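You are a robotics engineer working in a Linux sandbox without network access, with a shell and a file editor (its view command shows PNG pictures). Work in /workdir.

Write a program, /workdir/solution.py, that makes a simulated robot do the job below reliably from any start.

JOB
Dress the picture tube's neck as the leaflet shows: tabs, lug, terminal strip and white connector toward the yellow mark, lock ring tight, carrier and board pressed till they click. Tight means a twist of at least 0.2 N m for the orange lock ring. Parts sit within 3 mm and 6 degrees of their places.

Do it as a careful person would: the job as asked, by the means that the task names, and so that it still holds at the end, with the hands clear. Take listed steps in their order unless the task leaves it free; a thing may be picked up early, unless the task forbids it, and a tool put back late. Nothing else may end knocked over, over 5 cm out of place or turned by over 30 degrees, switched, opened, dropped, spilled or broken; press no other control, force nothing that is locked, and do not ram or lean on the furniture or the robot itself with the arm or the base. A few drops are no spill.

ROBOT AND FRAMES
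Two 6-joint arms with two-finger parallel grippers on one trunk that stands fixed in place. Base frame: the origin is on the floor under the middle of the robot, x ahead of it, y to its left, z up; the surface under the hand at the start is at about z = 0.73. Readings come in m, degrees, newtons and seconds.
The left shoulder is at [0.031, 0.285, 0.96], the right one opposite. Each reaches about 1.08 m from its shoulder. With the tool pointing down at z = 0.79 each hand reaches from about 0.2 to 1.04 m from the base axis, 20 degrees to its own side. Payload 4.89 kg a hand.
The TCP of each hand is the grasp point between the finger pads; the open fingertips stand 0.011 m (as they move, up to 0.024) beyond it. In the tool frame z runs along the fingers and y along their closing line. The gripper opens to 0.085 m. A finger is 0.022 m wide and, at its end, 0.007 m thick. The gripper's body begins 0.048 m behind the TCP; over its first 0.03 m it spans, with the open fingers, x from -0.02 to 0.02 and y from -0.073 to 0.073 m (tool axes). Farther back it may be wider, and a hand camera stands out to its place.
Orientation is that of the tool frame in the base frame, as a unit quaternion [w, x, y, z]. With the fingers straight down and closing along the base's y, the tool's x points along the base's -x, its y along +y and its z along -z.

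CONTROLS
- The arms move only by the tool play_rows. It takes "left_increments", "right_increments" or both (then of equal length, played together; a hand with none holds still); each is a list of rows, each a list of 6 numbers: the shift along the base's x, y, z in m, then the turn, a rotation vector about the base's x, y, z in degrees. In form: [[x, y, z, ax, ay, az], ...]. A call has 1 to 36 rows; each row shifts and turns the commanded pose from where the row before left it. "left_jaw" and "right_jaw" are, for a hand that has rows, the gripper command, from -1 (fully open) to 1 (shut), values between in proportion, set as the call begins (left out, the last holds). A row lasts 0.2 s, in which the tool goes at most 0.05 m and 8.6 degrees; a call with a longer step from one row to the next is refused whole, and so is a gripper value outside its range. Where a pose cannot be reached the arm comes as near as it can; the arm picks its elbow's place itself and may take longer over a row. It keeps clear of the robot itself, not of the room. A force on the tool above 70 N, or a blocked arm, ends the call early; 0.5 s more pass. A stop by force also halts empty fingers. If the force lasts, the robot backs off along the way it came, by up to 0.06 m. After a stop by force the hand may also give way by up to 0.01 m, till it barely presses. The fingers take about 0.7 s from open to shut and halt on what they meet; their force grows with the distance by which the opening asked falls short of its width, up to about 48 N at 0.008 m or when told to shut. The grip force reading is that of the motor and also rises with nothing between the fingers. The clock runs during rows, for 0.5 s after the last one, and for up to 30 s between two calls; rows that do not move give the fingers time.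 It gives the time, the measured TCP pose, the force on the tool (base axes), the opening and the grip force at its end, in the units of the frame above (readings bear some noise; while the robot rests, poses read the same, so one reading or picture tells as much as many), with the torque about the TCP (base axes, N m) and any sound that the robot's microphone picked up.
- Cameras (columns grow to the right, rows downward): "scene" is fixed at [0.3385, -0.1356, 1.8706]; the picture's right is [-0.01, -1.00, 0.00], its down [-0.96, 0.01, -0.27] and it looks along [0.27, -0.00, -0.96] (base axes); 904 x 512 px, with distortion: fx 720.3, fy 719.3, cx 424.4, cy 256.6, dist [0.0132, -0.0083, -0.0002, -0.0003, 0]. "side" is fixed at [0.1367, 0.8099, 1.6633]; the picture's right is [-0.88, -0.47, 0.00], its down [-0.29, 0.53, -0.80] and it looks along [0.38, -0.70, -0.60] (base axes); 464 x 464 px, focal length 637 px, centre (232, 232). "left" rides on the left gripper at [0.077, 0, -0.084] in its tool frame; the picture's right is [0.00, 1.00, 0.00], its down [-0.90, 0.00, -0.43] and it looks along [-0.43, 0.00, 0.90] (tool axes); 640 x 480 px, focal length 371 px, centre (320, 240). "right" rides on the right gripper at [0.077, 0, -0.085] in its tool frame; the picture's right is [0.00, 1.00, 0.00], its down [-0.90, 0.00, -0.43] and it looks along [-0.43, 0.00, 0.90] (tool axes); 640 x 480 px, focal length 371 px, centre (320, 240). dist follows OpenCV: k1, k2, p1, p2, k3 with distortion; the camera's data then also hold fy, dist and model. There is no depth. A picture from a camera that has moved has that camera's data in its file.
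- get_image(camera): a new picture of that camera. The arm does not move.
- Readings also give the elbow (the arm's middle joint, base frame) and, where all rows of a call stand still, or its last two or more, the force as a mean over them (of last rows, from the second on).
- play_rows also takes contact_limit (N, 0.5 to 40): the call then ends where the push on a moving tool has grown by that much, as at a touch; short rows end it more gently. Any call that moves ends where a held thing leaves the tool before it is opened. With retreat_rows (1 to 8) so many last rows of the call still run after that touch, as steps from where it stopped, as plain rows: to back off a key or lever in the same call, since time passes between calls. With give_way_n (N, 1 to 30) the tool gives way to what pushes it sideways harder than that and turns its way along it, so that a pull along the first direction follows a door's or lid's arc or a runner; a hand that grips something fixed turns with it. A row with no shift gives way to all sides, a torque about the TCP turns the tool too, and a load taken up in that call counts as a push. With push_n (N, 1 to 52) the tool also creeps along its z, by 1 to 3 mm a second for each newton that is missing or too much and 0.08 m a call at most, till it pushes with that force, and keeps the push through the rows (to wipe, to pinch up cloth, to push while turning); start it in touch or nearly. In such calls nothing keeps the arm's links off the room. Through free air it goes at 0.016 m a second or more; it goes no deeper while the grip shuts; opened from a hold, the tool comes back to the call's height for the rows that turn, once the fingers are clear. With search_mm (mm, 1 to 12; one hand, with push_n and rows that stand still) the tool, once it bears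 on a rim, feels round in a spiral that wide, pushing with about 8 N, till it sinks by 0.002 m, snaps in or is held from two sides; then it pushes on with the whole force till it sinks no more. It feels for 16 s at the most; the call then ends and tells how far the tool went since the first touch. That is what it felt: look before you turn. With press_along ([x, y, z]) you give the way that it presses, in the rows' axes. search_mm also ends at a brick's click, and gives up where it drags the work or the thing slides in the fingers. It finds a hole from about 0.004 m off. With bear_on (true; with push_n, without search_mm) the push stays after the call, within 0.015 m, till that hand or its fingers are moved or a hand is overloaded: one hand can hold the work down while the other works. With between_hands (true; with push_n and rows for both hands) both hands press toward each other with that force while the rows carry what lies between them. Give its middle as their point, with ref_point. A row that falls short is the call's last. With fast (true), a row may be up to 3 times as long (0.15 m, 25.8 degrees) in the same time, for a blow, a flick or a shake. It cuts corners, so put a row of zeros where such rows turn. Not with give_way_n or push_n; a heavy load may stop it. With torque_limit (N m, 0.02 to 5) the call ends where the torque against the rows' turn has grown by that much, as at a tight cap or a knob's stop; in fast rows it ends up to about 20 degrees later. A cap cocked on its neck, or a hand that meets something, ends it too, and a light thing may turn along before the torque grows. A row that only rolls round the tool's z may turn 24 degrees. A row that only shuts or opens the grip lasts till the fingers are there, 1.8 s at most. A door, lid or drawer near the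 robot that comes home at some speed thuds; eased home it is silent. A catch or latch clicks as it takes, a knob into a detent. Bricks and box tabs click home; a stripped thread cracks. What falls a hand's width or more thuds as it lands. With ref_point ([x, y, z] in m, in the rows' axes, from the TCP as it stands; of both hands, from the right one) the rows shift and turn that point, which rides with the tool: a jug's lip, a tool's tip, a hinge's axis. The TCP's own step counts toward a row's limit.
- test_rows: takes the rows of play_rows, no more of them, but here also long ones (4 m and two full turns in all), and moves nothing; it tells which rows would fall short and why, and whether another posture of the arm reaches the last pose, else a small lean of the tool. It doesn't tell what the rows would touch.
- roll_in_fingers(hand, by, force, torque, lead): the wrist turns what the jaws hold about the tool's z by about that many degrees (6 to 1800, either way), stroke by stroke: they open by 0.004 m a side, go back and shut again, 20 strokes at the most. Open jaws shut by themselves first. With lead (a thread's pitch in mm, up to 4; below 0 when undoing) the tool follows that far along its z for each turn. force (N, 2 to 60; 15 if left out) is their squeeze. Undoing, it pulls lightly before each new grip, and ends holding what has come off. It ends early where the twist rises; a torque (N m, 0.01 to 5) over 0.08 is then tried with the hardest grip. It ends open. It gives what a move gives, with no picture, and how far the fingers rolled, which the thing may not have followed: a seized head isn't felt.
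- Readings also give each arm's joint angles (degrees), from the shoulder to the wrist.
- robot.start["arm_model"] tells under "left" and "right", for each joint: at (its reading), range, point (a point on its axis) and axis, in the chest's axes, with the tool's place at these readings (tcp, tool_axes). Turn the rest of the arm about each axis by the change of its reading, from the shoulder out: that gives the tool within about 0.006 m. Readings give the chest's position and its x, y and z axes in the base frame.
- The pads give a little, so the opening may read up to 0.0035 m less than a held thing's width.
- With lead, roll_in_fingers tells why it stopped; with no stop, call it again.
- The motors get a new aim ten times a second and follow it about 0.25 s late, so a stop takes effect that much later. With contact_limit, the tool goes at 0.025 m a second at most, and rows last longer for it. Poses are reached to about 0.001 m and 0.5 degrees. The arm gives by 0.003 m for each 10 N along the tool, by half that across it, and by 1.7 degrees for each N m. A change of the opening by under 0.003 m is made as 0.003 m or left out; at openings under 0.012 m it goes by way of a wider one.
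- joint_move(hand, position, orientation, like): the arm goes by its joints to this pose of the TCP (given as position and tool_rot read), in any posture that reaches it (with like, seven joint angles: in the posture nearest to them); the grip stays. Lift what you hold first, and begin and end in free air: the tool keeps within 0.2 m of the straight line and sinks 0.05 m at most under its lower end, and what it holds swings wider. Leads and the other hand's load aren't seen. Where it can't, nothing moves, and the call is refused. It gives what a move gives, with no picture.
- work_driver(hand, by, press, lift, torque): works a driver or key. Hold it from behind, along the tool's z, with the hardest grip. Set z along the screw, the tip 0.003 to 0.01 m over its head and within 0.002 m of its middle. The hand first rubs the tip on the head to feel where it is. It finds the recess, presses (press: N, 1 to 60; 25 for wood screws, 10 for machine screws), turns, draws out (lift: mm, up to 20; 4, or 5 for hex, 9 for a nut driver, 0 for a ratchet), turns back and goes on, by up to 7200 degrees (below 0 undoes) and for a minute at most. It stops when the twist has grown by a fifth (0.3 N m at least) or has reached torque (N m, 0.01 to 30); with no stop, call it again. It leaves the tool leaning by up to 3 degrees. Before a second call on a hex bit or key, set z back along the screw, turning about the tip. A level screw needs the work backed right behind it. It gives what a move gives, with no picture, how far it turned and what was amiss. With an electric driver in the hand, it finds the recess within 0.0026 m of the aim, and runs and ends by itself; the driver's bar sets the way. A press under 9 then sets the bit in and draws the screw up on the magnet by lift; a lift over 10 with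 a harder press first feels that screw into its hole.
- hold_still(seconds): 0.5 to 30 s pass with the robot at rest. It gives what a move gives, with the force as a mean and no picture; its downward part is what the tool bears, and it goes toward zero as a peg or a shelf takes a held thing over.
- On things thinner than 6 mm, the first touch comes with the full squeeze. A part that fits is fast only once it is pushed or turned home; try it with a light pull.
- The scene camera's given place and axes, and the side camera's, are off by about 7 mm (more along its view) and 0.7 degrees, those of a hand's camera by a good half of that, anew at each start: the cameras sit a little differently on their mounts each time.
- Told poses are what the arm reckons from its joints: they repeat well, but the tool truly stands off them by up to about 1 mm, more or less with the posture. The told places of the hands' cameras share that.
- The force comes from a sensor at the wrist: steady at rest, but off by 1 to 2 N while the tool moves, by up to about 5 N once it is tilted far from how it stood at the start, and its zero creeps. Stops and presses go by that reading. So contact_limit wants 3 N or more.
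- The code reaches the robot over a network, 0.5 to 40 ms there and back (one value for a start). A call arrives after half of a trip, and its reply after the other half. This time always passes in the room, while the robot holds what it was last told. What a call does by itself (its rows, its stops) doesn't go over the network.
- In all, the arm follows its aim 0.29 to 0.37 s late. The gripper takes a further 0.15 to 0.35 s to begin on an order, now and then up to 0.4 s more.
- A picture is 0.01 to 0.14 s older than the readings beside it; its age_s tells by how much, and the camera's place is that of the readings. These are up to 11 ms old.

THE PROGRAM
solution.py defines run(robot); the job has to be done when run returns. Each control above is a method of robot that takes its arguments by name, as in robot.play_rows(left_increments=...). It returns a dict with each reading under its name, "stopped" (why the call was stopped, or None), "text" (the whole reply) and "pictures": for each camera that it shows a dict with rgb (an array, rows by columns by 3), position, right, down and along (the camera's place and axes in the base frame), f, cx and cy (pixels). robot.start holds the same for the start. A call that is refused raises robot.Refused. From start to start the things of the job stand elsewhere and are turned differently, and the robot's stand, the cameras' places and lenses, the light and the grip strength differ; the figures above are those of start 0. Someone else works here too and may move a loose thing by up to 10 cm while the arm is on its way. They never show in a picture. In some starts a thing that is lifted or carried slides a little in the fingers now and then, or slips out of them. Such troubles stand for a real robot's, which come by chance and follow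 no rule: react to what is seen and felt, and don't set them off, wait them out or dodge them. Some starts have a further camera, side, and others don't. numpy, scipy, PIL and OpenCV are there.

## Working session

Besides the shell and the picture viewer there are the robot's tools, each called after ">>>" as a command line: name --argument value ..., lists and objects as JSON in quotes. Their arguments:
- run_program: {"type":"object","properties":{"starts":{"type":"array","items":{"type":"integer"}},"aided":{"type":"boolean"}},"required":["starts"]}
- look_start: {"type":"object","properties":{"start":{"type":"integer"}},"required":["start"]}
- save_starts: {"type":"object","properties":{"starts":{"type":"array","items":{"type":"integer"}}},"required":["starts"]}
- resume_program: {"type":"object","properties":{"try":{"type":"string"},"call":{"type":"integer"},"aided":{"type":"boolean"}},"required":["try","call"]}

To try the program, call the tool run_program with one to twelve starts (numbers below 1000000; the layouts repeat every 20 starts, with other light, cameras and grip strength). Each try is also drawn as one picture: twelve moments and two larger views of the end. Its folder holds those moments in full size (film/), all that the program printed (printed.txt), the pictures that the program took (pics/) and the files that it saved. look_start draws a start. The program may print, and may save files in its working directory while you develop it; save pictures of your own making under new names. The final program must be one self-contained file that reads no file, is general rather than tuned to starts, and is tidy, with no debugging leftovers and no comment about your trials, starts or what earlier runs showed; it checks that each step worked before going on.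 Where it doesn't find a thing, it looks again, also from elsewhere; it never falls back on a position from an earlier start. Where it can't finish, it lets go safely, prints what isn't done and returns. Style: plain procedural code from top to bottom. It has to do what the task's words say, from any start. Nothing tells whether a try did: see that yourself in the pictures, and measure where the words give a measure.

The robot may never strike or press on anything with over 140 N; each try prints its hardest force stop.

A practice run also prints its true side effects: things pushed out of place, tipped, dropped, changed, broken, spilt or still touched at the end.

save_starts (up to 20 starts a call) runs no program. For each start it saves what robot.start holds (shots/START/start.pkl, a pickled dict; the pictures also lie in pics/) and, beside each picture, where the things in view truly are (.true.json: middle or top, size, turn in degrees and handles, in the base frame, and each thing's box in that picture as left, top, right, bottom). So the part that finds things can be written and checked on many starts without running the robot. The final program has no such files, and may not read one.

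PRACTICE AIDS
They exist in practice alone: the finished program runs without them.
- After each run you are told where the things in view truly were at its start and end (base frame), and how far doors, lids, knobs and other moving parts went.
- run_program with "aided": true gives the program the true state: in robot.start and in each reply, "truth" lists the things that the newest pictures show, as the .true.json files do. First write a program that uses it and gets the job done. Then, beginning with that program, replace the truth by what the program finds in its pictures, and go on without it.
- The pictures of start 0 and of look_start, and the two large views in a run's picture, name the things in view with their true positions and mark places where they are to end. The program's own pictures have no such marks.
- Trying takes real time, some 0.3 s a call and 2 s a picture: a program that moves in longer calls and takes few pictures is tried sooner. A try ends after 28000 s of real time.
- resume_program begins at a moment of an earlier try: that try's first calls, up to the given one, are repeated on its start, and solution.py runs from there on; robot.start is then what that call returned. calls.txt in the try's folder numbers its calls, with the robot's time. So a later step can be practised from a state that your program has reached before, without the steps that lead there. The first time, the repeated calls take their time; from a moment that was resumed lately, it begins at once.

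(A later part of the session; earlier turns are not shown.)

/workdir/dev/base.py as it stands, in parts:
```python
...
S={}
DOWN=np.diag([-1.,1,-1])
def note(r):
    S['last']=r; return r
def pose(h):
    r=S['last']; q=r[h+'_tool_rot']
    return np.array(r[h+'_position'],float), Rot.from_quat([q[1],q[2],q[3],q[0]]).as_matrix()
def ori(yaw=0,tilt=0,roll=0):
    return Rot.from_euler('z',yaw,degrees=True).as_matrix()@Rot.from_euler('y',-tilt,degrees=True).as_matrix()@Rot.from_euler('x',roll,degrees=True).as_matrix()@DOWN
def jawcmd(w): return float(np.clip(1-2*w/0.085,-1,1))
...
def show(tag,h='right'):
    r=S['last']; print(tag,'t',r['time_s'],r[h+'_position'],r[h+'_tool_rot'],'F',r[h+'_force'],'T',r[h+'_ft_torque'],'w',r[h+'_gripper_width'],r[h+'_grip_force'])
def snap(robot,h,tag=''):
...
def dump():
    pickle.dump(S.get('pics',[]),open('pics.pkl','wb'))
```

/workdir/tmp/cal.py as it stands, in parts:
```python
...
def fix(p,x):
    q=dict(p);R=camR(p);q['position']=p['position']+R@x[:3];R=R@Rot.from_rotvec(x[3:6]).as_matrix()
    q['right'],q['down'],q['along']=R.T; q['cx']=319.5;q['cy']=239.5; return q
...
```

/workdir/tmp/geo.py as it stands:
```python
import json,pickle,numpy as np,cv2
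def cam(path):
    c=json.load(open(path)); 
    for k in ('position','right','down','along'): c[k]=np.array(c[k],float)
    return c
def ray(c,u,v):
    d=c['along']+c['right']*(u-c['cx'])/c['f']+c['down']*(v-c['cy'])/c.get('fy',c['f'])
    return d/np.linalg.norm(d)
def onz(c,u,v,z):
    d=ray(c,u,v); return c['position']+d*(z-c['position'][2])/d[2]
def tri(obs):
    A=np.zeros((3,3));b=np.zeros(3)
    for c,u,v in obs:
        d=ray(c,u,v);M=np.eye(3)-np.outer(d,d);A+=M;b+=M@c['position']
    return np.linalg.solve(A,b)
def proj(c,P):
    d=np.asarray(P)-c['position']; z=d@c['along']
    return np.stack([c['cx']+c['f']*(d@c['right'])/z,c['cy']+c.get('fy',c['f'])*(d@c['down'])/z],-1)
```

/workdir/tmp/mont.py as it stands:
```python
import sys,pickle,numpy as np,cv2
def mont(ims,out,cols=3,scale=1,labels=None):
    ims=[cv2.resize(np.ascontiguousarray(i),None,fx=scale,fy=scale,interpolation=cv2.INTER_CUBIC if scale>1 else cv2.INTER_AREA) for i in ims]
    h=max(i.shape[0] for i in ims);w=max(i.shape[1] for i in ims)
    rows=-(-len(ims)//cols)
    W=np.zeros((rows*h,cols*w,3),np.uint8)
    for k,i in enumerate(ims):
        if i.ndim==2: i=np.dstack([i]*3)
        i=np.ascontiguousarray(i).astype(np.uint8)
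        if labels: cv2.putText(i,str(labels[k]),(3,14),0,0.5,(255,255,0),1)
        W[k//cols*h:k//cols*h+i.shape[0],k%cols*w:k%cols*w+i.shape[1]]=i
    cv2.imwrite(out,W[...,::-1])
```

View /workdir/tmp/a.png

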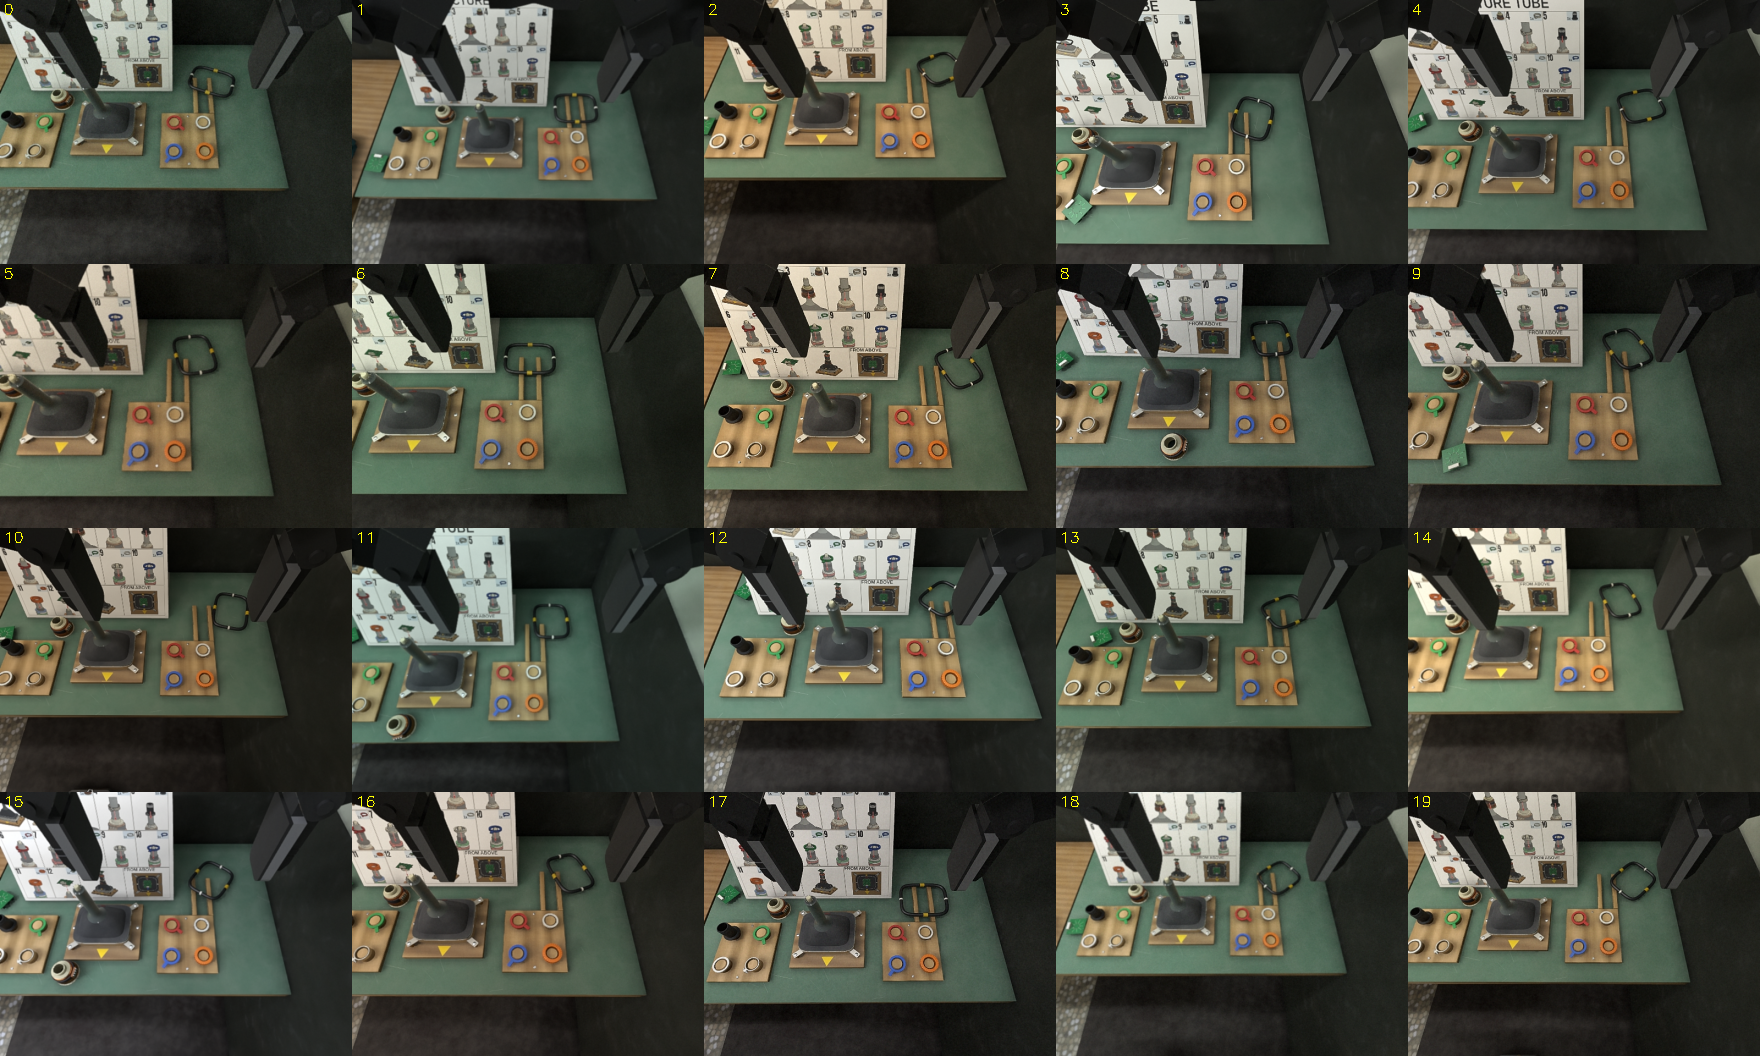

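```bash
cd /workdir/tmp; cat >> geo.py <<'E'
def rect(c,centre,half,res=0.0001,R=np.eye(3),grid=0.005):
    g=np.arange(-half,half+res/2,res)
    X,Y=np.meshgrid(g,g)
    P=np.asarray(centre)+np.stack([-Y,-X,0*X],-1)@R.T
    uv=proj(c,P).astype(np.float32)
    im=cv2.remap(c['rgb'],uv[...,0],uv[...,1],cv2.INTER_CUBIC)
    if grid:
        n=len(g)//2;k=int(round(grid/res))
        for i in range(n%k,len(g),k):
            for j in range(n%k,len(g),k): cv2.circle(im,(i,j),2 if (i==n or j==n) else 1,(255,0,255),-1)
    return im
E
python3 -c "
from cal import *
from mont import *
from geo import *
x=np.r_[np.array([0.36,-2.39,2.95])/1000,np.radians([.028,.022,-.184])]
P=[fix(p,x) for p in pickle.load(open('../runs/003_start0/pics.pkl','rb'))]
Rz=lambda a:Rot.from_euler('z',a,degrees=True).as_matrix()
Rc=Rz(-20)@Rot.from_euler('y',6.7,degrees=True).as_matrix()
mont([rect(P[19],[.83,-.429,.741],.078,.00026,Rc,.0052),rect(P[13],[.596,.03,.76],.03,R=Rz(-40)),rect(P[14],[.565,.158,.7445],.03),rect(P[15],[.681,.103,.79],.03),rect(P[16],[.675,.024,.757],.036,.00012,Rz(25),.006),rect(P[17],[.76,.005,.774],.03)],'a.png',3)
"
```

```text
(no output)
```

View /workdir/tmp/a.png

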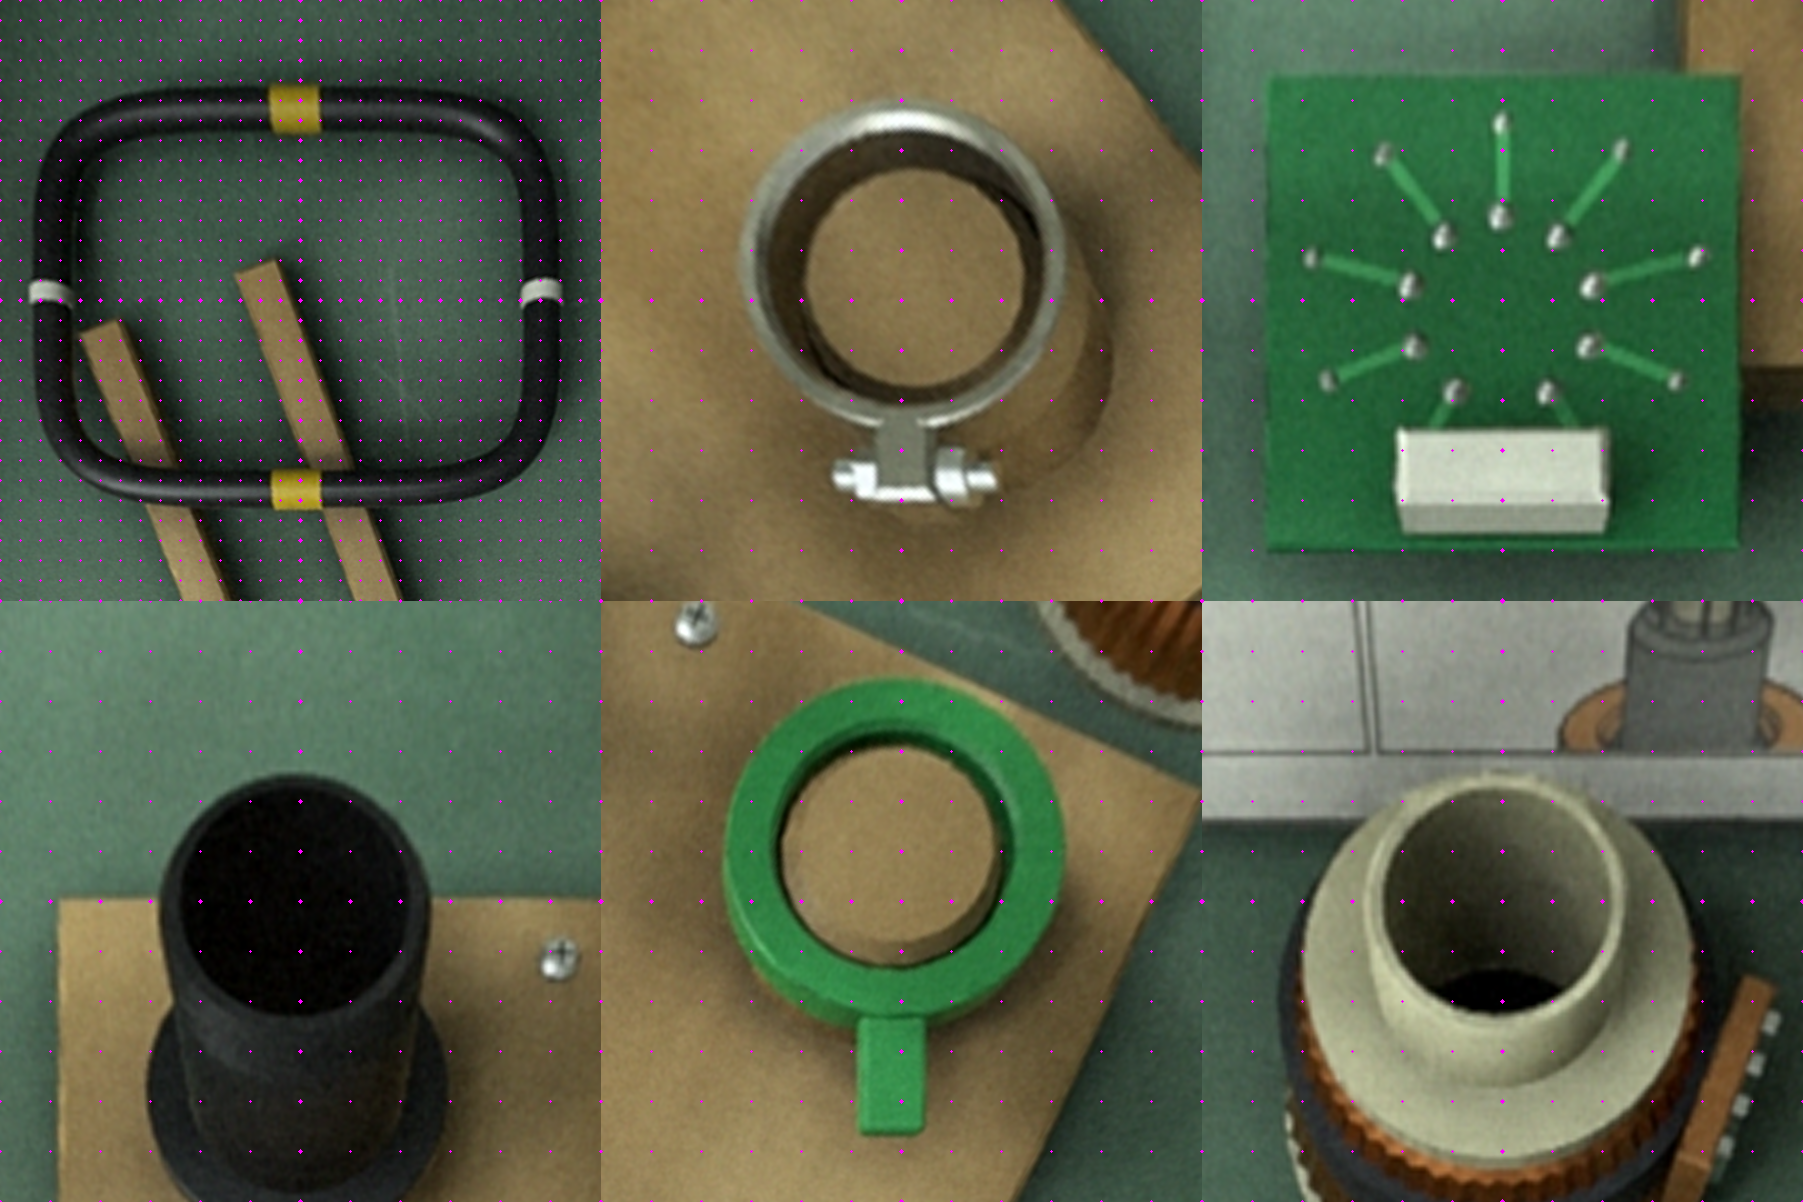

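```bash
cd /workdir; cat > dev/base2.py <<'E'
CMD={}
H='right'
def ext(w): return float(np.interp(w,[0,.01,.028,.042,.055,.07,.085],[.0244,.0244,.0237,.0222,.020,.0163,.011]))
def rows(robot,rs,w=None,h=None,**kw):
    h=h or H
    a={h+'_increments':[list(map(float,x)) for x in rs]}
    if w is not None: a[h+'_jaw']=jawcmd(w)
    r=note(robot.play_rows(**a,**kw))
    extra=[l for l in r['text'].split('\n') if not l.startswith(('left','right','chest','time_s'))]
    if extra: print('   >>',extra,[k for k in r if not k.startswith(('left','right','chest'))])
    return r
def go(robot,p=None,R=None,w=None,step=0.045,turn=8.0,still=0,h=None,**kw):
    h=h or H
    p0,R0=CMD.get(h) or pose(h)
    p=p0 if p is None else np.array(p,float); R=R0 if R is None else R
    d=p-p0; rv=Rot.from_matrix(R@R0.T).as_rotvec(degrees=True)
    n=int(max(1,np.ceil(np.linalg.norm(d)/step),np.ceil(np.linalg.norm(rv)/turn)))
    rs=[np.r_[d,rv]/n]*n+[[0.]*6]*still
    CMD[h]=(p,R)
    while rs:
        r=rows(robot,rs[:36],w,h,**kw); rs=rs[36:]
        if r['stopped']:
            pm,Rm=pose(h); CMD[h]=(p0+d*((pm-p0)@d)/(d@d),R) if d@d>1e-10 else (pm,Rm); break
    return r
def truth(robot,name,tag=''):
    r=robot.get_image(camera=H); pic=r['pictures'][H]; pic['tcp'],pic['R']=pose(H); pic['tag']=name+' '+tag; pic['w']=S['last'][H+'_gripper_width']; S.setdefault('pics',[]).append(pic)
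    for t in r['truth']:
        if name in t['name']: print('   TRUE',tag,t['name'],t['centre'],t['yaw'],t['tilt'],t['foot_top_z'])
AX=np.array([0.680,-0.145])
def pick(robot,name,xy,tipz,yaw,dia,extra=0.016):
    print('==',name)
    go(robot,[*xy,0.99],ori(yaw),w=dia+extra)
    go(robot,[*xy,tipz+ext(dia)+0.04]); truth(robot,name,'above')
    go(robot,[*xy,tipz+ext(dia)],step=.01)
    go(robot,w=0,still=1); show('gripped')
    go(robot,[*xy,tipz+ext(dia)+0.03],step=.01)
    go(robot,[*xy,1.0],still=2); show('lifted')
def put(robot,name,dia,below,yaw=0,lim=5,zmin=0.875):
    go(robot,[*AX,1.0],ori(yaw))
    go(robot,[*AX,0.93+ext(dia)+below],still=2); show('over'); truth(robot,name,'over')
    go(robot,[*AX,zmin],step=.003,contact_limit=lim); show('down'); truth(robot,name,'down')
def letgo(robot,name,dia):
    go(robot,w=dia+0.008,still=1); truth(robot,name,'open')
    go(robot,[*AX,0.96],step=.02); truth(robot,name,'end')
    go(robot,[*AX,0.99])
E
cat dev/base.py dev/base2.py > solution.py; cat >> solution.py <<'E'
def run(robot):
    note(robot.start)
    go(robot,[0.40,0.45,1.15],h='left')
    Rc=Rot.from_euler('z',-20,degrees=True).as_matrix()@Rot.from_euler('y',6.7,degrees=True).as_matrix()
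    c=np.array([.83,-.429,.741])
    g=np.array([0,-0.064,0.0244-0.0035])
    p=c+Rc@g
    go(robot,p+[0,0,.1],Rc@DOWN,w=0.03); truth(robot,'coil','above')
    go(robot,p+[0,0,.02]); go(robot,p,step=.004,contact_limit=4); go(robot,w=0,still=1); show('coil')
    go(robot,[p[0],p[1],0.98],step=.02,still=2); show('coil up'); truth(robot,'coil','up')
    go(robot,[AX[0],AX[1]-0.064,0.98],DOWN); truth(robot,'coil','over')
    go(robot,[AX[0],AX[1]-0.064,0.79],step=.004,contact_limit=4); show('coil down'); truth(robot,'coil','down')
    go(robot,CMD[H][0]+[0,0,.002]); go(robot,w=0.016,still=1); show('open'); truth(robot,'coil','open')
    go(robot,[AX[0],AX[1]-0.064,0.99],step=.02); truth(robot,'coil','end')
    pick(robot,'yoke',[.76,.005],.768,70,.0265); put(robot,'yoke',.0265,.038); letgo(robot,'yoke',.0265)
    pick(robot,'band',[.599,.028],.756,-40,.0325); put(robot,'band',.0325,.004); letgo(robot,'band',.0325)
    pick(robot,'carrier',[.681,.103],.758,0,.027); put(robot,'carrier',.027,.006)
    for k in range(12):
        go(robot,CMD[H][0]+[0,0,-.0015],still=2); show('press')
        if S['last']['right_force'][2]>40 or 'click' in S['last']['text']: break
    truth(robot,'carrier','pressed')
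    go(robot,[*AX,pose(H)[0][2]]); show('relaxed')
    letgo(robot,'carrier',.027)
    for name,xy,yaw,dia in [('red',[.681,-.318],50,.041),('spacer',[.681,-.393],0,.039),('green mag',[.681,.028],25,.041),('spacer',[.599,.103],0,.039),('blue',[.599,-.318],-35,.041)]:
        pick(robot,name,xy,.753,yaw,dia); put(robot,name,dia,.001); letgo(robot,name,dia)
    pick(robot,'lock',[.599,-.393],.754,0,.044); put(robot,'lock',.044,.002)
    dump()
E
```

```text
(no output)
```

>>> run_program --starts '[0]' --aided true

```text
start 0: the program ran to its end; ended at 214 s after 179 calls; force stops 0; side effects: none; picture: runs/005_start0/film.png
truly, at the start (base frame, m): black degaussing coil middle [0.83, -0.429, 0.741], turned -110.0 degrees; copper deflection yoke middle [0.76, 0.005, 0.752], turned -20.0 degrees; steel clamp band middle [0.596, 0.03, 0.756], turned -130.0 degrees; red magnet ring middle [0.677, -0.322, 0.754], turned -40.0 degrees; white spacer ring middle [0.599, 0.103, 0.754], turned -90.0 degrees; green magnet ring middle [0.675, 0.024, 0.754], turned -65.0 degrees; white spacer ring middle [0.681, -0.393, 0.754], turned -90.0 degrees; blue magnet ring middle [0.594, -0.313, 0.754], turned -125.0 degrees; black ring carrier middle [0.681, 0.103, 0.771], turned 90.0 degrees; orange lock ring middle [0.599, -0.393, 0.757], turned 90.0 degrees; green neck board middle [0.565, 0.158, 0.74], turned -90.0 degrees
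truly, at the end (base frame, m): black degaussing coil middle [0.83, -0.429, 0.741], turned -110.0 degrees; copper deflection yoke middle [0.762, -0.003, 0.752], turned -28.0 degrees; steel clamp band middle [0.595, 0.032, 0.757], turned -157.0 degrees; red magnet ring middle [0.635, -0.037, 0.739], turned 78.0 degrees; white spacer ring middle [0.599, 0.102, 0.754], turned -89.0 degrees; green magnet ring middle [0.675, 0.023, 0.754], turned -65.0 degrees; white spacer ring middle [0.681, -0.394, 0.754], turned -89.0 degrees; blue magnet ring middle [0.594, -0.313, 0.754], turned -129.0 degrees; black ring carrier middle [0.667, 0.112, 0.767], turned 110.0 degrees; orange lock ring middle [0.599, -0.394, 0.757], turned 91.0 degrees; green neck board middle [0.565, 0.158, 0.74], turned -90.0 degrees; picture tube leaflet middle [0.894, -0.1, 0.863], turned -90.0 degrees; folded teal t-shirt middle [0.533, 0.383, 0.759], turned -89.0 degrees; folded teal t-shirt middle [0.541, 0.386, 0.739], turned -91.0 degrees
stopped', 'text', 'time_s', 'hardest press of base, trunk or arm so far', 'stops so far', 'truth', 'pictures']
   TRUE above orange lock ring [0.599, -0.393, 0.757] 90.0 0 [0.752, 0.762]
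   >> ['hardest press of base, trunk or arm so far: 46 N', 'stops so far: 3'] ['stopped', 'text', 'time_s', 'hardest press of base, trunk or arm so far', 'stops so far', 'truth', 'pictures']
   >> ['hardest press of base, trunk or arm so far: 46 N', 'stops so far: 3'] ['stopped', 'text', 'time_s', 'hardest press of base, trunk or arm so far', 'stops so far', 'truth', 'pictures']
gripped t 204.1 [0.606, -0.3742, 0.7856] [0.014, -0.061, 0.998, 0.0] F [-2.0, 9.6, 22.4] T [0.4, 0.22, -0.1] w 0.0 38.1
   >> ['hardest press of base, trunk or arm so far: 46 N', 'stops so far: 3', 'stopped in row 3 (right hand): the held thing left the tool; the commanded pose is now the measured one'] ['stopped', 'text', 'time_s', 'hardest press of base, trunk or arm so far', 'stops so far', 'stopped in row 3 (right hand)', 'truth', 'pictures']
   >> ['hardest press of base, trunk or arm so far: 46 N', 'stops so far: 3'] ['stopped', 'text', 'time_s', 'hardest press of base, trunk or arm so far', 'stops so far', 'truth', 'pictures']
lifted t 207.1 [0.6046, -0.3782, 1.0003] [0.013, -0.062, 0.998, -0.005] F [0.1, -0.2, -0.3] T [0.03, 0.05, -0.01] w 0.0 35.5
   >> ['hardest press of base, trunk or arm so far: 46 N', 'stops so far: 3'] ['stopped', 'text', 'time_s', 'hardest press of base, trunk or arm so far', 'stops so far', 'truth', 'pictures']
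   >> ['hardest press of base, trunk or arm so far: 46 N', 'stops so far: 3'] ['stopped', 'text', 'time_s', 'hardest press of base, trunk or arm so far', 'stops so far', 'truth', 'pictures']
over t 212.0 [0.6858, -0.1304, 0.9543] [0.013, -0.062, 0.998, -0.005] F [-0.2, -0.5, 0.2] T [0.08, 0.0, 0.01] w 0.0 35.5
   TRUE over orange lock ring [0.599, -0.394, 0.757] 91.0 0 [0.752, 0.762]
   >> ['hardest press of base, trunk or arm so far: 46 N', 'stops so far: 3', "stopped in row 8 (right hand): the force on the tool changed by as much as was asked; the commanded pose now lies on the row's line, as far along as the tool got"] ['stopped', 'text', 'time_s', 'hardest press of base, trunk or arm so far', 'stops so far', 'stopped in row 8 (right hand)', 'truth', 'pictures']
down t 214.2 [0.6861, -0.1303, 0.9389] [0.013, -0.062, 0.998, -0.005] F [-0.1, -0.3, 0.4] T [0.09, -0.01, 0.0] w 0.0 36.5
   TRUE down orange lock ring [0.599, -0.394, 0.757] 91.0 0 [0.752, 0.762]
```

```bash
cd /workdir; cut -c1-170 runs/005_start0/printed.txt | grep -v "TRUE above\|lifted" | head -64
```

```text
   >> ['the right forearm leant on something, up to 47 N', 'stops so far: 1', 'stopped in row 10 (right hand): the arm was blocked; the commanded pose is now the measured
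   >> ['the right forearm leant on something, up to 43 N', 'stops so far: 2', 'stopped in row 2 (right hand): the arm was blocked; the commanded pose is now the measured 
   >> ['the right forearm leant on something, up to 50 N', 'hardest press of base, trunk or arm so far: 46 N', 'stops so far: 2', "stopped in row 17 (right hand): the for
   >> ['the right forearm leant on something, up to 30 N', 'hardest press of base, trunk or arm so far: 46 N', 'stops so far: 2'] ['stopped', 'text', 'time_s', 'the right
coil t 11.6 [0.739, -0.4318, 0.9045] [-0.046, 0.11, 0.993, 0.007] F [0.2, 0.1, 0.4] T [-0.02, 0.03, 0.01] w 0.0 35.5
   >> ['the right forearm leant on something, up to 44 N', 'hardest press of base, trunk or arm so far: 46 N', 'stops so far: 3', 'stopped in row 2 (right hand): the arm 
coil up t 12.4 [0.7419, -0.4319, 0.909] [-0.046, 0.11, 0.993, 0.006] F [0.2, 0.0, -0.1] T [0.01, 0.04, -0.01] w 0.0 35.3
   TRUE up black degaussing coil [0.83, -0.429, 0.741] -110.0 7 [0.727, 0.755]
   >> ['the right forearm leant on something, up to 10 N', 'hardest press of base, trunk or arm so far: 46 N', 'stops so far: 3'] ['stopped', 'text', 'time_s', 'the right
   TRUE over black degaussing coil [0.83, -0.429, 0.741] -110.0 7 [0.727, 0.755]
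   >> ['hardest press of base, trunk or arm so far: 46 N', 'stops so far: 3', "stopped in row 28 (right hand): the force on the tool changed by as much as was asked; the 
coil down t 20.4 [0.6873, -0.1942, 0.8788] [0.01, -0.064, 0.998, -0.005] F [0.5, -0.8, 0.2] T [0.11, 0.11, -0.01] w 0.0 35.5
   TRUE down black degaussing coil [0.83, -0.429, 0.741] -110.0 7 [0.727, 0.755]
   >> ['hardest press of base, trunk or arm so far: 46 N', 'stops so far: 3'] ['stopped', 'text', 'time_s', 'hardest press of base, trunk or arm so far', 'stops so far', 
   >> ['hardest press of base, trunk or arm so far: 46 N', 'stops so far: 3'] ['stopped', 'text', 'time_s', 'hardest press of base, trunk or arm so far', 'stops so far', 
open t 22.6 [0.6877, -0.1968, 0.8814] [0.011, -0.064, 0.998, -0.002] F [1.7, -7.2, 0.5] T [0.26, 0.07, -0.03] w 0.0152 0.0
   TRUE open black degaussing coil [0.83, -0.429, 0.741] -110.0 7 [0.727, 0.755]
   >> ['hardest press of base, trunk or arm so far: 46 N', 'stops so far: 3'] ['stopped', 'text', 'time_s', 'hardest press of base, trunk or arm so far', 'stops so far', 
   TRUE end black degaussing coil [0.83, -0.429, 0.741] -110.0 7 [0.727, 0.755]
== yoke
   >> ['hardest press of base, trunk or arm so far: 46 N', 'stops so far: 3'] ['stopped', 'text', 'time_s', 'hardest press of base, trunk or arm so far', 'stops so far', 
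   >> ['hardest press of base, trunk or arm so far: 46 N', 'stops so far: 3'] ['stopped', 'text', 'time_s', 'hardest press of base, trunk or arm so far', 'stops so far', 
   >> ['hardest press of base, trunk or arm so far: 46 N', 'stops so far: 3'] ['stopped', 'text', 'time_s', 'hardest press of base, trunk or arm so far', 'stops so far', 
   >> ['hardest press of base, trunk or arm so far: 46 N', 'stops so far: 3'] ['stopped', 'text', 'time_s', 'hardest press of base, trunk or arm so far', 'stops so far', 
gripped t 31.6 [0.7668, 0.0203, 0.7914] [0.01, -0.625, 0.781, 0.004] F [0.0, -0.5, 0.0] T [0.08, 0.02, -0.01] w 0.0 38.6
   >> ['hardest press of base, trunk or arm so far: 46 N', 'stops so far: 3'] ['stopped', 'text', 'time_s', 'hardest press of base, trunk or arm so far', 'stops so far', 
   >> ['hardest press of base, trunk or arm so far: 46 N', 'stops so far: 3'] ['stopped', 'text', 'time_s', 'hardest press of base, trunk or arm so far', 'stops so far', 
   >> ['hardest press of base, trunk or arm so far: 46 N', 'stops so far: 3'] ['stopped', 'text', 'time_s', 'hardest press of base, trunk or arm so far', 'stops so far', 
   >> ['hardest press of base, trunk or arm so far: 46 N', 'stops so far: 3'] ['stopped', 'text', 'time_s', 'hardest press of base, trunk or arm so far', 'stops so far', 
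over t 38.5 [0.6866, -0.1299, 0.9916] [0.012, -0.065, 0.998, -0.003] F [0.3, -0.7, 0.3] T [0.08, 0.06, -0.01] w 0.0 39.2
   TRUE over copper deflection yoke [0.762, -0.003, 0.752] -28.0 0 [0.73, 0.774]
   >> ['hardest press of base, trunk or arm so far: 46 N', 'stops so far: 3', "stopped in row 20 (right hand): the force on the tool changed by as much as was asked; the 
down t 43.1 [0.6871, -0.1301, 0.9385] [0.012, -0.065, 0.998, -0.003] F [0.3, 0.2, 0.4] T [0.04, 0.07, -0.01] w 0.0 38.9
   TRUE down copper deflection yoke [0.762, -0.003, 0.752] -28.0 0 [0.73, 0.774]
   >> ['hardest press of base, trunk or arm so far: 46 N', 'stops so far: 3'] ['stopped', 'text', 'time_s', 'hardest press of base, trunk or arm so far', 'stops so far', 
   TRUE open copper deflection yoke [0.762, -0.003, 0.752] -28.0 0 [0.73, 0.774]
   >> ['hardest press of base, trunk or arm so far: 46 N', 'stops so far: 3'] ['stopped', 'text', 'time_s', 'hardest press of base, trunk or arm so far', 'stops so far', 
   TRUE end copper deflection yoke [0.762, -0.003, 0.752] -28.0 0 [0.73, 0.774]
   >> ['hardest press of base, trunk or arm so far: 46 N', 'stops so far: 3'] ['stopped', 'text', 'time_s', 'hardest press of base, trunk or arm so far', 'stops so far', 
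== band
   >> ['hardest press of base, trunk or arm so far: 46 N', 'stops so far: 3'] ['stopped', 'text', 'time_s', 'hardest press of base, trunk or arm so far', 'stops so far', 
   >> ['hardest press of base, trunk or arm so far: 46 N', 'stops so far: 3'] ['stopped', 'text', 'time_s', 'hardest press of base, trunk or arm so far', 'stops so far', 
   >> ['hardest press of base, trunk or arm so far: 46 N', 'stops so far: 3'] ['stopped', 'text', 'time_s', 'hardest press of base, trunk or arm so far', 'stops so far', 
   >> ['hardest press of base, trunk or arm so far: 46 N', 'stops so far: 3'] ['stopped', 'text', 'time_s', 'hardest press of base, trunk or arm so far', 'stops so far', 
gripped t 52.9 [0.606, 0.0403, 0.7811] [0.009, 0.279, 0.96, -0.015] F [-0.9, -9.3, 6.6] T [-0.22, 0.17, 0.07] w 0.0064 46.9
   >> ['hardest press of base, trunk or arm so far: 46 N', 'stops so far: 3', 'stopped in row 4 (right hand): the held thing left the tool; the commanded pose is now the 
   >> ['hardest press of base, trunk or arm so far: 46 N', 'stops so far: 3'] ['stopped', 'text', 'time_s', 'hardest press of base, trunk or arm so far', 'stops so far', 
   >> ['hardest press of base, trunk or arm so far: 46 N', 'stops so far: 3'] ['stopped', 'text', 'time_s', 'hardest press of base, trunk or arm so far', 'stops so far', 
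   >> ['hardest press of base, trunk or arm so far: 46 N', 'stops so far: 3'] ['stopped', 'text', 'time_s', 'hardest press of base, trunk or arm so far', 'stops so far', 
over t 59.1 [0.6865, -0.1297, 0.9571] [0.014, -0.066, 0.998, -0.007] F [0.8, -0.1, 0.3] T [0.02, 0.13, -0.02] w 0.0 29.6
   TRUE over steel clamp band [0.595, 0.032, 0.757] -157.0 10 [0.748, 0.765]
   >> ['hardest press of base, trunk or arm so far: 46 N', 'stops so far: 3', "stopped in row 10 (right hand): the force on the tool changed by as much as was asked; the 
down t 61.7 [0.6875, -0.1285, 0.9362] [0.014, -0.066, 0.998, -0.006] F [2.4, 2.6, -0.5] T [0.14, -0.02, 0.0] w 0.0 29.1
   TRUE down steel clamp band [0.595, 0.032, 0.757] -157.0 10 [0.748, 0.765]
   >> ['hardest press of base, trunk or arm so far: 46 N', 'stops so far: 3'] ['stopped', 'text', 'time_s', 'hardest press of base, trunk or arm so far', 'stops so far', 
   TRUE open steel clamp band [0.595, 0.032, 0.757] -157.0 10 [0.748, 0.765]
   >> ['hardest press of base, trunk or arm so far: 46 N', 'stops so far: 3'] ['stopped', 'text', 'time_s', 'hardest press of base, trunk or arm so far', 'stops so far', 
   TRUE end steel clamp band [0.595, 0.032, 0.757] -157.0 10 [0.748, 0.765]
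   >> ['hardest press of base, trunk or arm so far: 46 N', 'stops so far: 3'] ['stopped', 'text', 'time_s', 'hardest press of base, trunk or arm so far', 'stops so far', 
== carrier
   >> ['hardest press of base, trunk or arm so far: 46 N', 'stops so far: 3'] ['stopped', 'text', 'time_s', 'hardest press of base, trunk or arm so far', 'stops so far', 
   >> ['hardest press of base, trunk or arm so far: 46 N', 'stops so far: 3'] ['stopped', 'text', 'time_s', 'hardest press of base, trunk or arm so far', 'stops so far', 
   >> ['hardest press of base, trunk or arm so far: 46 N', 'stops so far: 3'] ['stopped', 'text', 'time_s', 'hardest press of base, trunk or arm so far', 'stops so far', 
   >> ['hardest press of base, trunk or arm so far: 46 N', 'stops so far: 3'] ['stopped', 'text', 'time_s', 'hardest press of base, trunk or arm so far', 'stops so far', 
```

View /workdir/runs/005_start0/film.png

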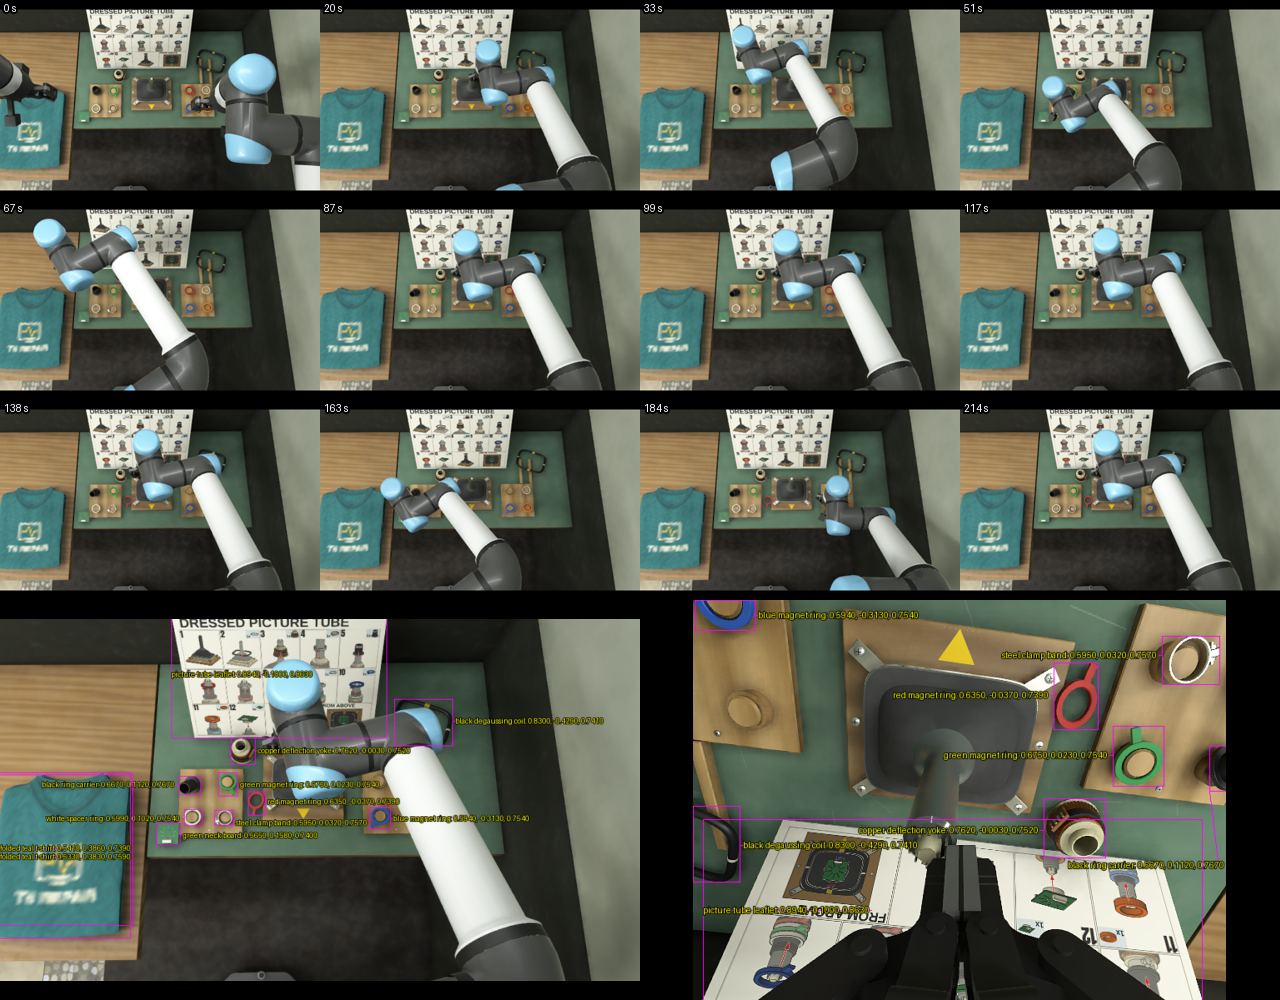

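```bash
cd /workdir/tmp; python3 -c "
from mont import *
L=lambda s,c:pickle.load(open(f'../shots/{s}/start.pkl','rb'))['pictures'][c]['rgb']
mont([L(4,'scene'),L(16,'scene'),L(13,'scene'),L(10,'scene')],'a.png',2)
"
```

```text
(no output)
```

View /workdir/tmp/a.png

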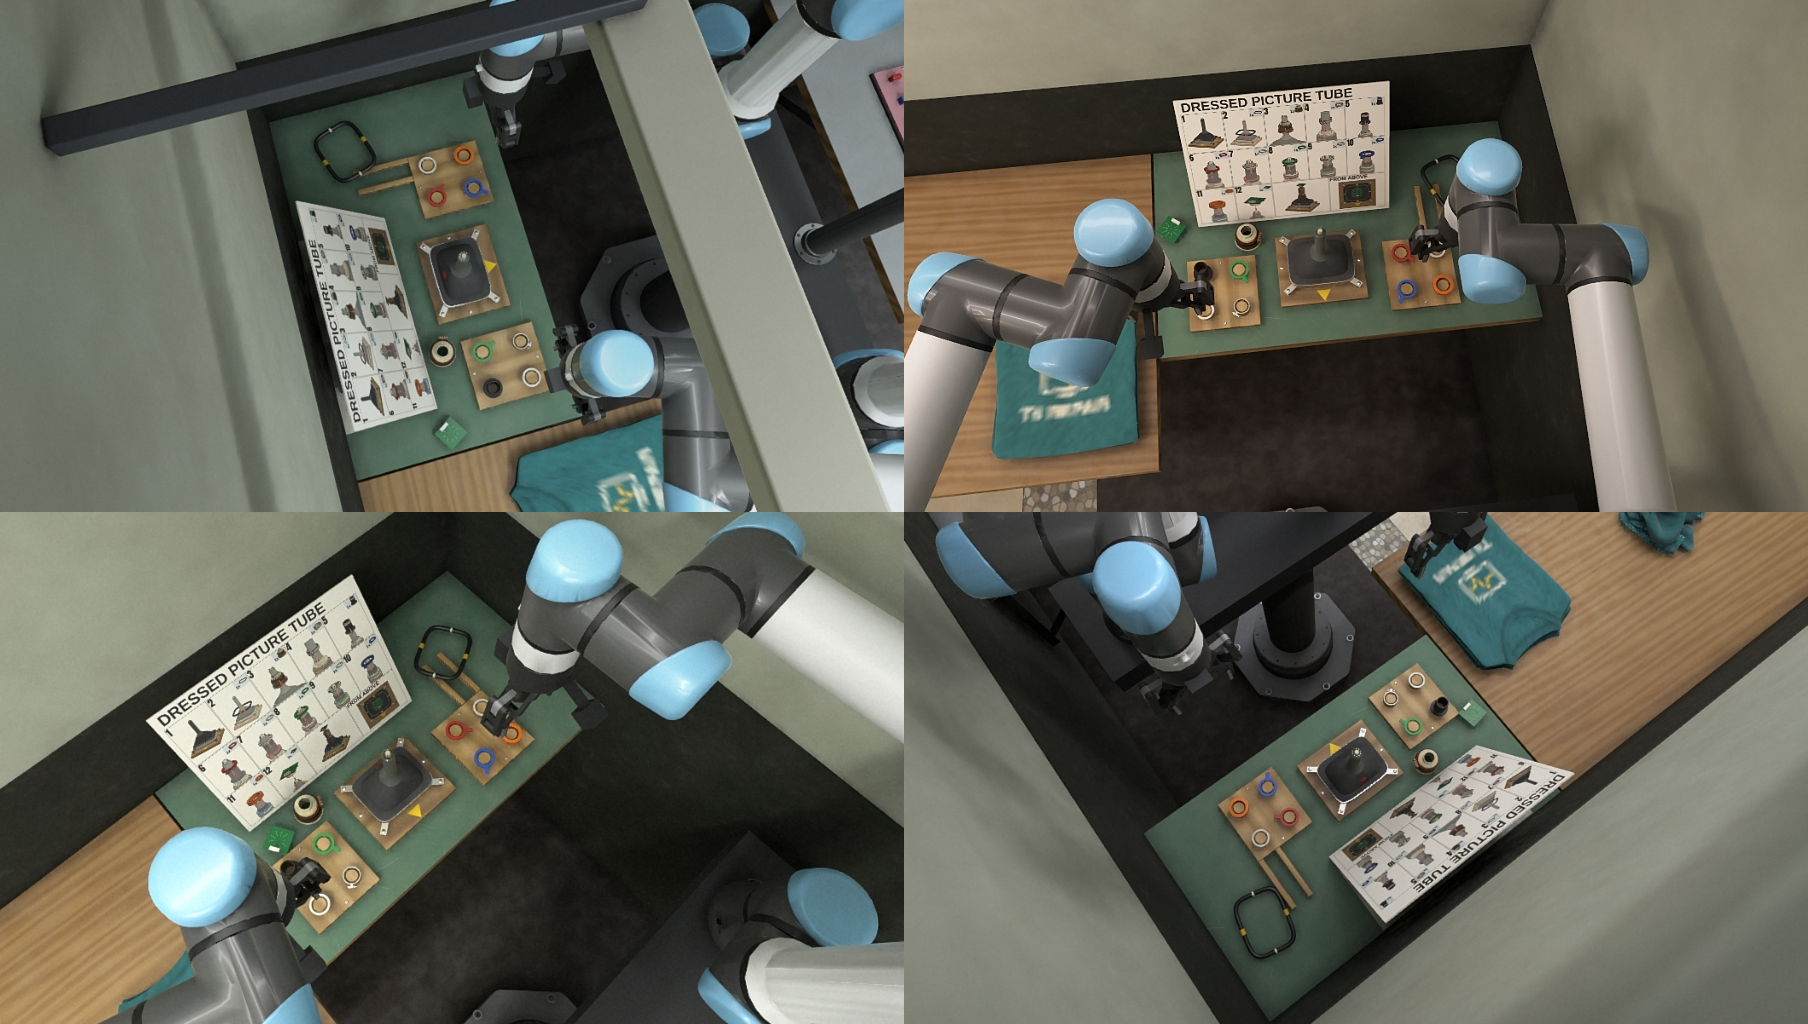

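```bash
cd /workdir; python3 - <<'E'
s=open('dev/base2.py').read()
s=s.replace("""    if extra: print('   >>',extra,[k for k in r if not k.startswith(('left','right','chest'))])""","""    extra=[l[:90] for l in extra if 'as much as was asked' not in l and 'so far' not in l]
    if extra: print('   >>',extra)""")
s=s.replace("if d@d>1e-10 else","if d@d>1e-10 and \"row's line\" in r['text'] else")
open('dev/base2.py','w').write(s)
s=open('dev/base.py').read()
s=s.replace("print(tag,'t',r['time_s'],r[h+'_position'],r[h+'_tool_rot'],'F',r[h+'_force'],'T',r[h+'_ft_torque'],'w',r[h+'_gripper_width'],r[h+'_grip_force'])","print(tag,r[h+'_position'],'F',r[h+'_force'],'Tz',r[h+'_ft_torque'][2],'w',r[h+'_gripper_width'],r[h+'_grip_force'])")
s=s.replace("    pickle.dump(S.get","    print('.'*1500)\n    pickle.dump(S.get")
open('dev/base.py','w').write(s)
s=open('solution.py').read(); s=s[s.index('def run(robot)'):]
s=s.replace("g=np.array([0,-0.064,","g=np.array([0,0.064,").replace("AX[1]-0.064","AX[1]+0.064")
open('dev/exp1.py','w').write(s)
E
cat dev/base.py dev/base2.py dev/exp1.py > solution.py
```

```text
(no output)
```

>>> run_program --starts '[0]' --aided true

```text
start 0: the program ran to its end; ended at 251 s after 180 calls; force stops 0; side effects: crt lock is still touched; picture: runs/006_start0/film.png
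truly, at the start (base frame, m): black degaussing coil middle [0.83, -0.429, 0.741], turned -110.0 degrees; copper deflection yoke middle [0.76, 0.005, 0.752], turned -20.0 degrees; steel clamp band middle [0.596, 0.03, 0.756], turned -130.0 degrees; red magnet ring middle [0.677, -0.322, 0.754], turned -40.0 degrees; white spacer ring middle [0.599, 0.103, 0.754], turned -90.0 degrees; green magnet ring middle [0.675, 0.024, 0.754], turned -65.0 degrees; white spacer ring middle [0.681, -0.393, 0.754], turned -90.0 degrees; blue magnet ring middle [0.594, -0.313, 0.754], turned -125.0 degrees; black ring carrier middle [0.681, 0.103, 0.771], turned 90.0 degrees; orange lock ring middle [0.599, -0.393, 0.757], turned 90.0 degrees; green neck board middle [0.565, 0.158, 0.74], turned -90.0 degrees
truly, at the end (base frame, m): black degaussing coil middle [0.829, -0.411, 0.741], turned -105.0 degrees; copper deflection yoke middle [0.68, -0.145, 0.833], turned -91.0 degrees; steel clamp band middle [0.676, -0.145, 0.849], turned -90.0 degrees; red magnet ring middle [0.673, -0.145, 0.862], turned -93.0 degrees; white spacer ring middle [0.68, -0.145, 0.877], turned -90.0 degrees; green magnet ring middle [0.673, -0.145, 0.872], turned -90.0 degrees; white spacer ring middle [0.68, -0.145, 0.867], turned -90.0 degrees; blue magnet ring middle [0.673, -0.145, 0.882], turned -90.0 degrees; black ring carrier middle [0.68, -0.145, 0.875], turned 90.0 degrees; orange lock ring middle [0.68, -0.145, 0.894], turned 90.0 degrees; green neck board middle [0.565, 0.158, 0.74], turned -90.0 degrees; picture tube leaflet middle [0.895, -0.097, 0.863], turned -90.0 degrees; folded teal t-shirt middle [0.533, 0.383, 0.759], turned -89.0 degrees; folded teal t-shirt middle [0.541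, 0.386, 0.739], turned -91.0 degrees
0.4] Tz -0.01 w 0.0416 47.8
over [0.6799, -0.1447, 0.9534] F [-0.1, -0.9, 0.1] Tz 0.01 w 0.0416 47.5
   TRUE over blue magnet ring [0.673, -0.145, 0.932] -90.0 0 [0.93, 0.935]
down [0.6795, -0.1446, 0.903] F [-0.2, -0.5, 1.8] Tz 0.01 w 0.0416 48.1
   TRUE down blue magnet ring [0.673, -0.145, 0.882] -90.0 0 [0.879, 0.885]
   TRUE open blue magnet ring [0.673, -0.145, 0.882] -90.0 0 [0.879, 0.884]
   TRUE end blue magnet ring [0.673, -0.145, 0.882] -90.0 0 [0.879, 0.884]
== lock
   TRUE above orange lock ring [0.599, -0.393, 0.757] 90.0 0 [0.752, 0.762]
gripped [0.5984, -0.3924, 0.7761] F [0.2, -0.3, 0.5] Tz 0.01 w 0.0436 47.6
lifted [0.5981, -0.3924, 0.9999] F [0.3, -0.4, -0.4] Tz 0.0 w 0.0436 47.3
over [0.6792, -0.1446, 0.9536] F [0.1, -0.5, 0.2] Tz 0.02 w 0.0436 47.4
   TRUE over orange lock ring [0.68, -0.145, 0.935] 90.0 0 [0.929, 0.94]
down [0.6796, -0.1444, 0.913] F [-0.2, -0.7, 0.9] Tz 0.01 w 0.0436 47.9
   TRUE down orange lock ring [0.68, -0.145, 0.894] 90.0 0 [0.889, 0.899]
...................................................................................................................................................................................................................................................................................................................................................................................................................................................................................................................................................................................................................................................................................................................................................................................................................................................................................................................................................................................................................................................................................................................................................................................................................................................................................................................................................................................................................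.........................................................................................................................................
```

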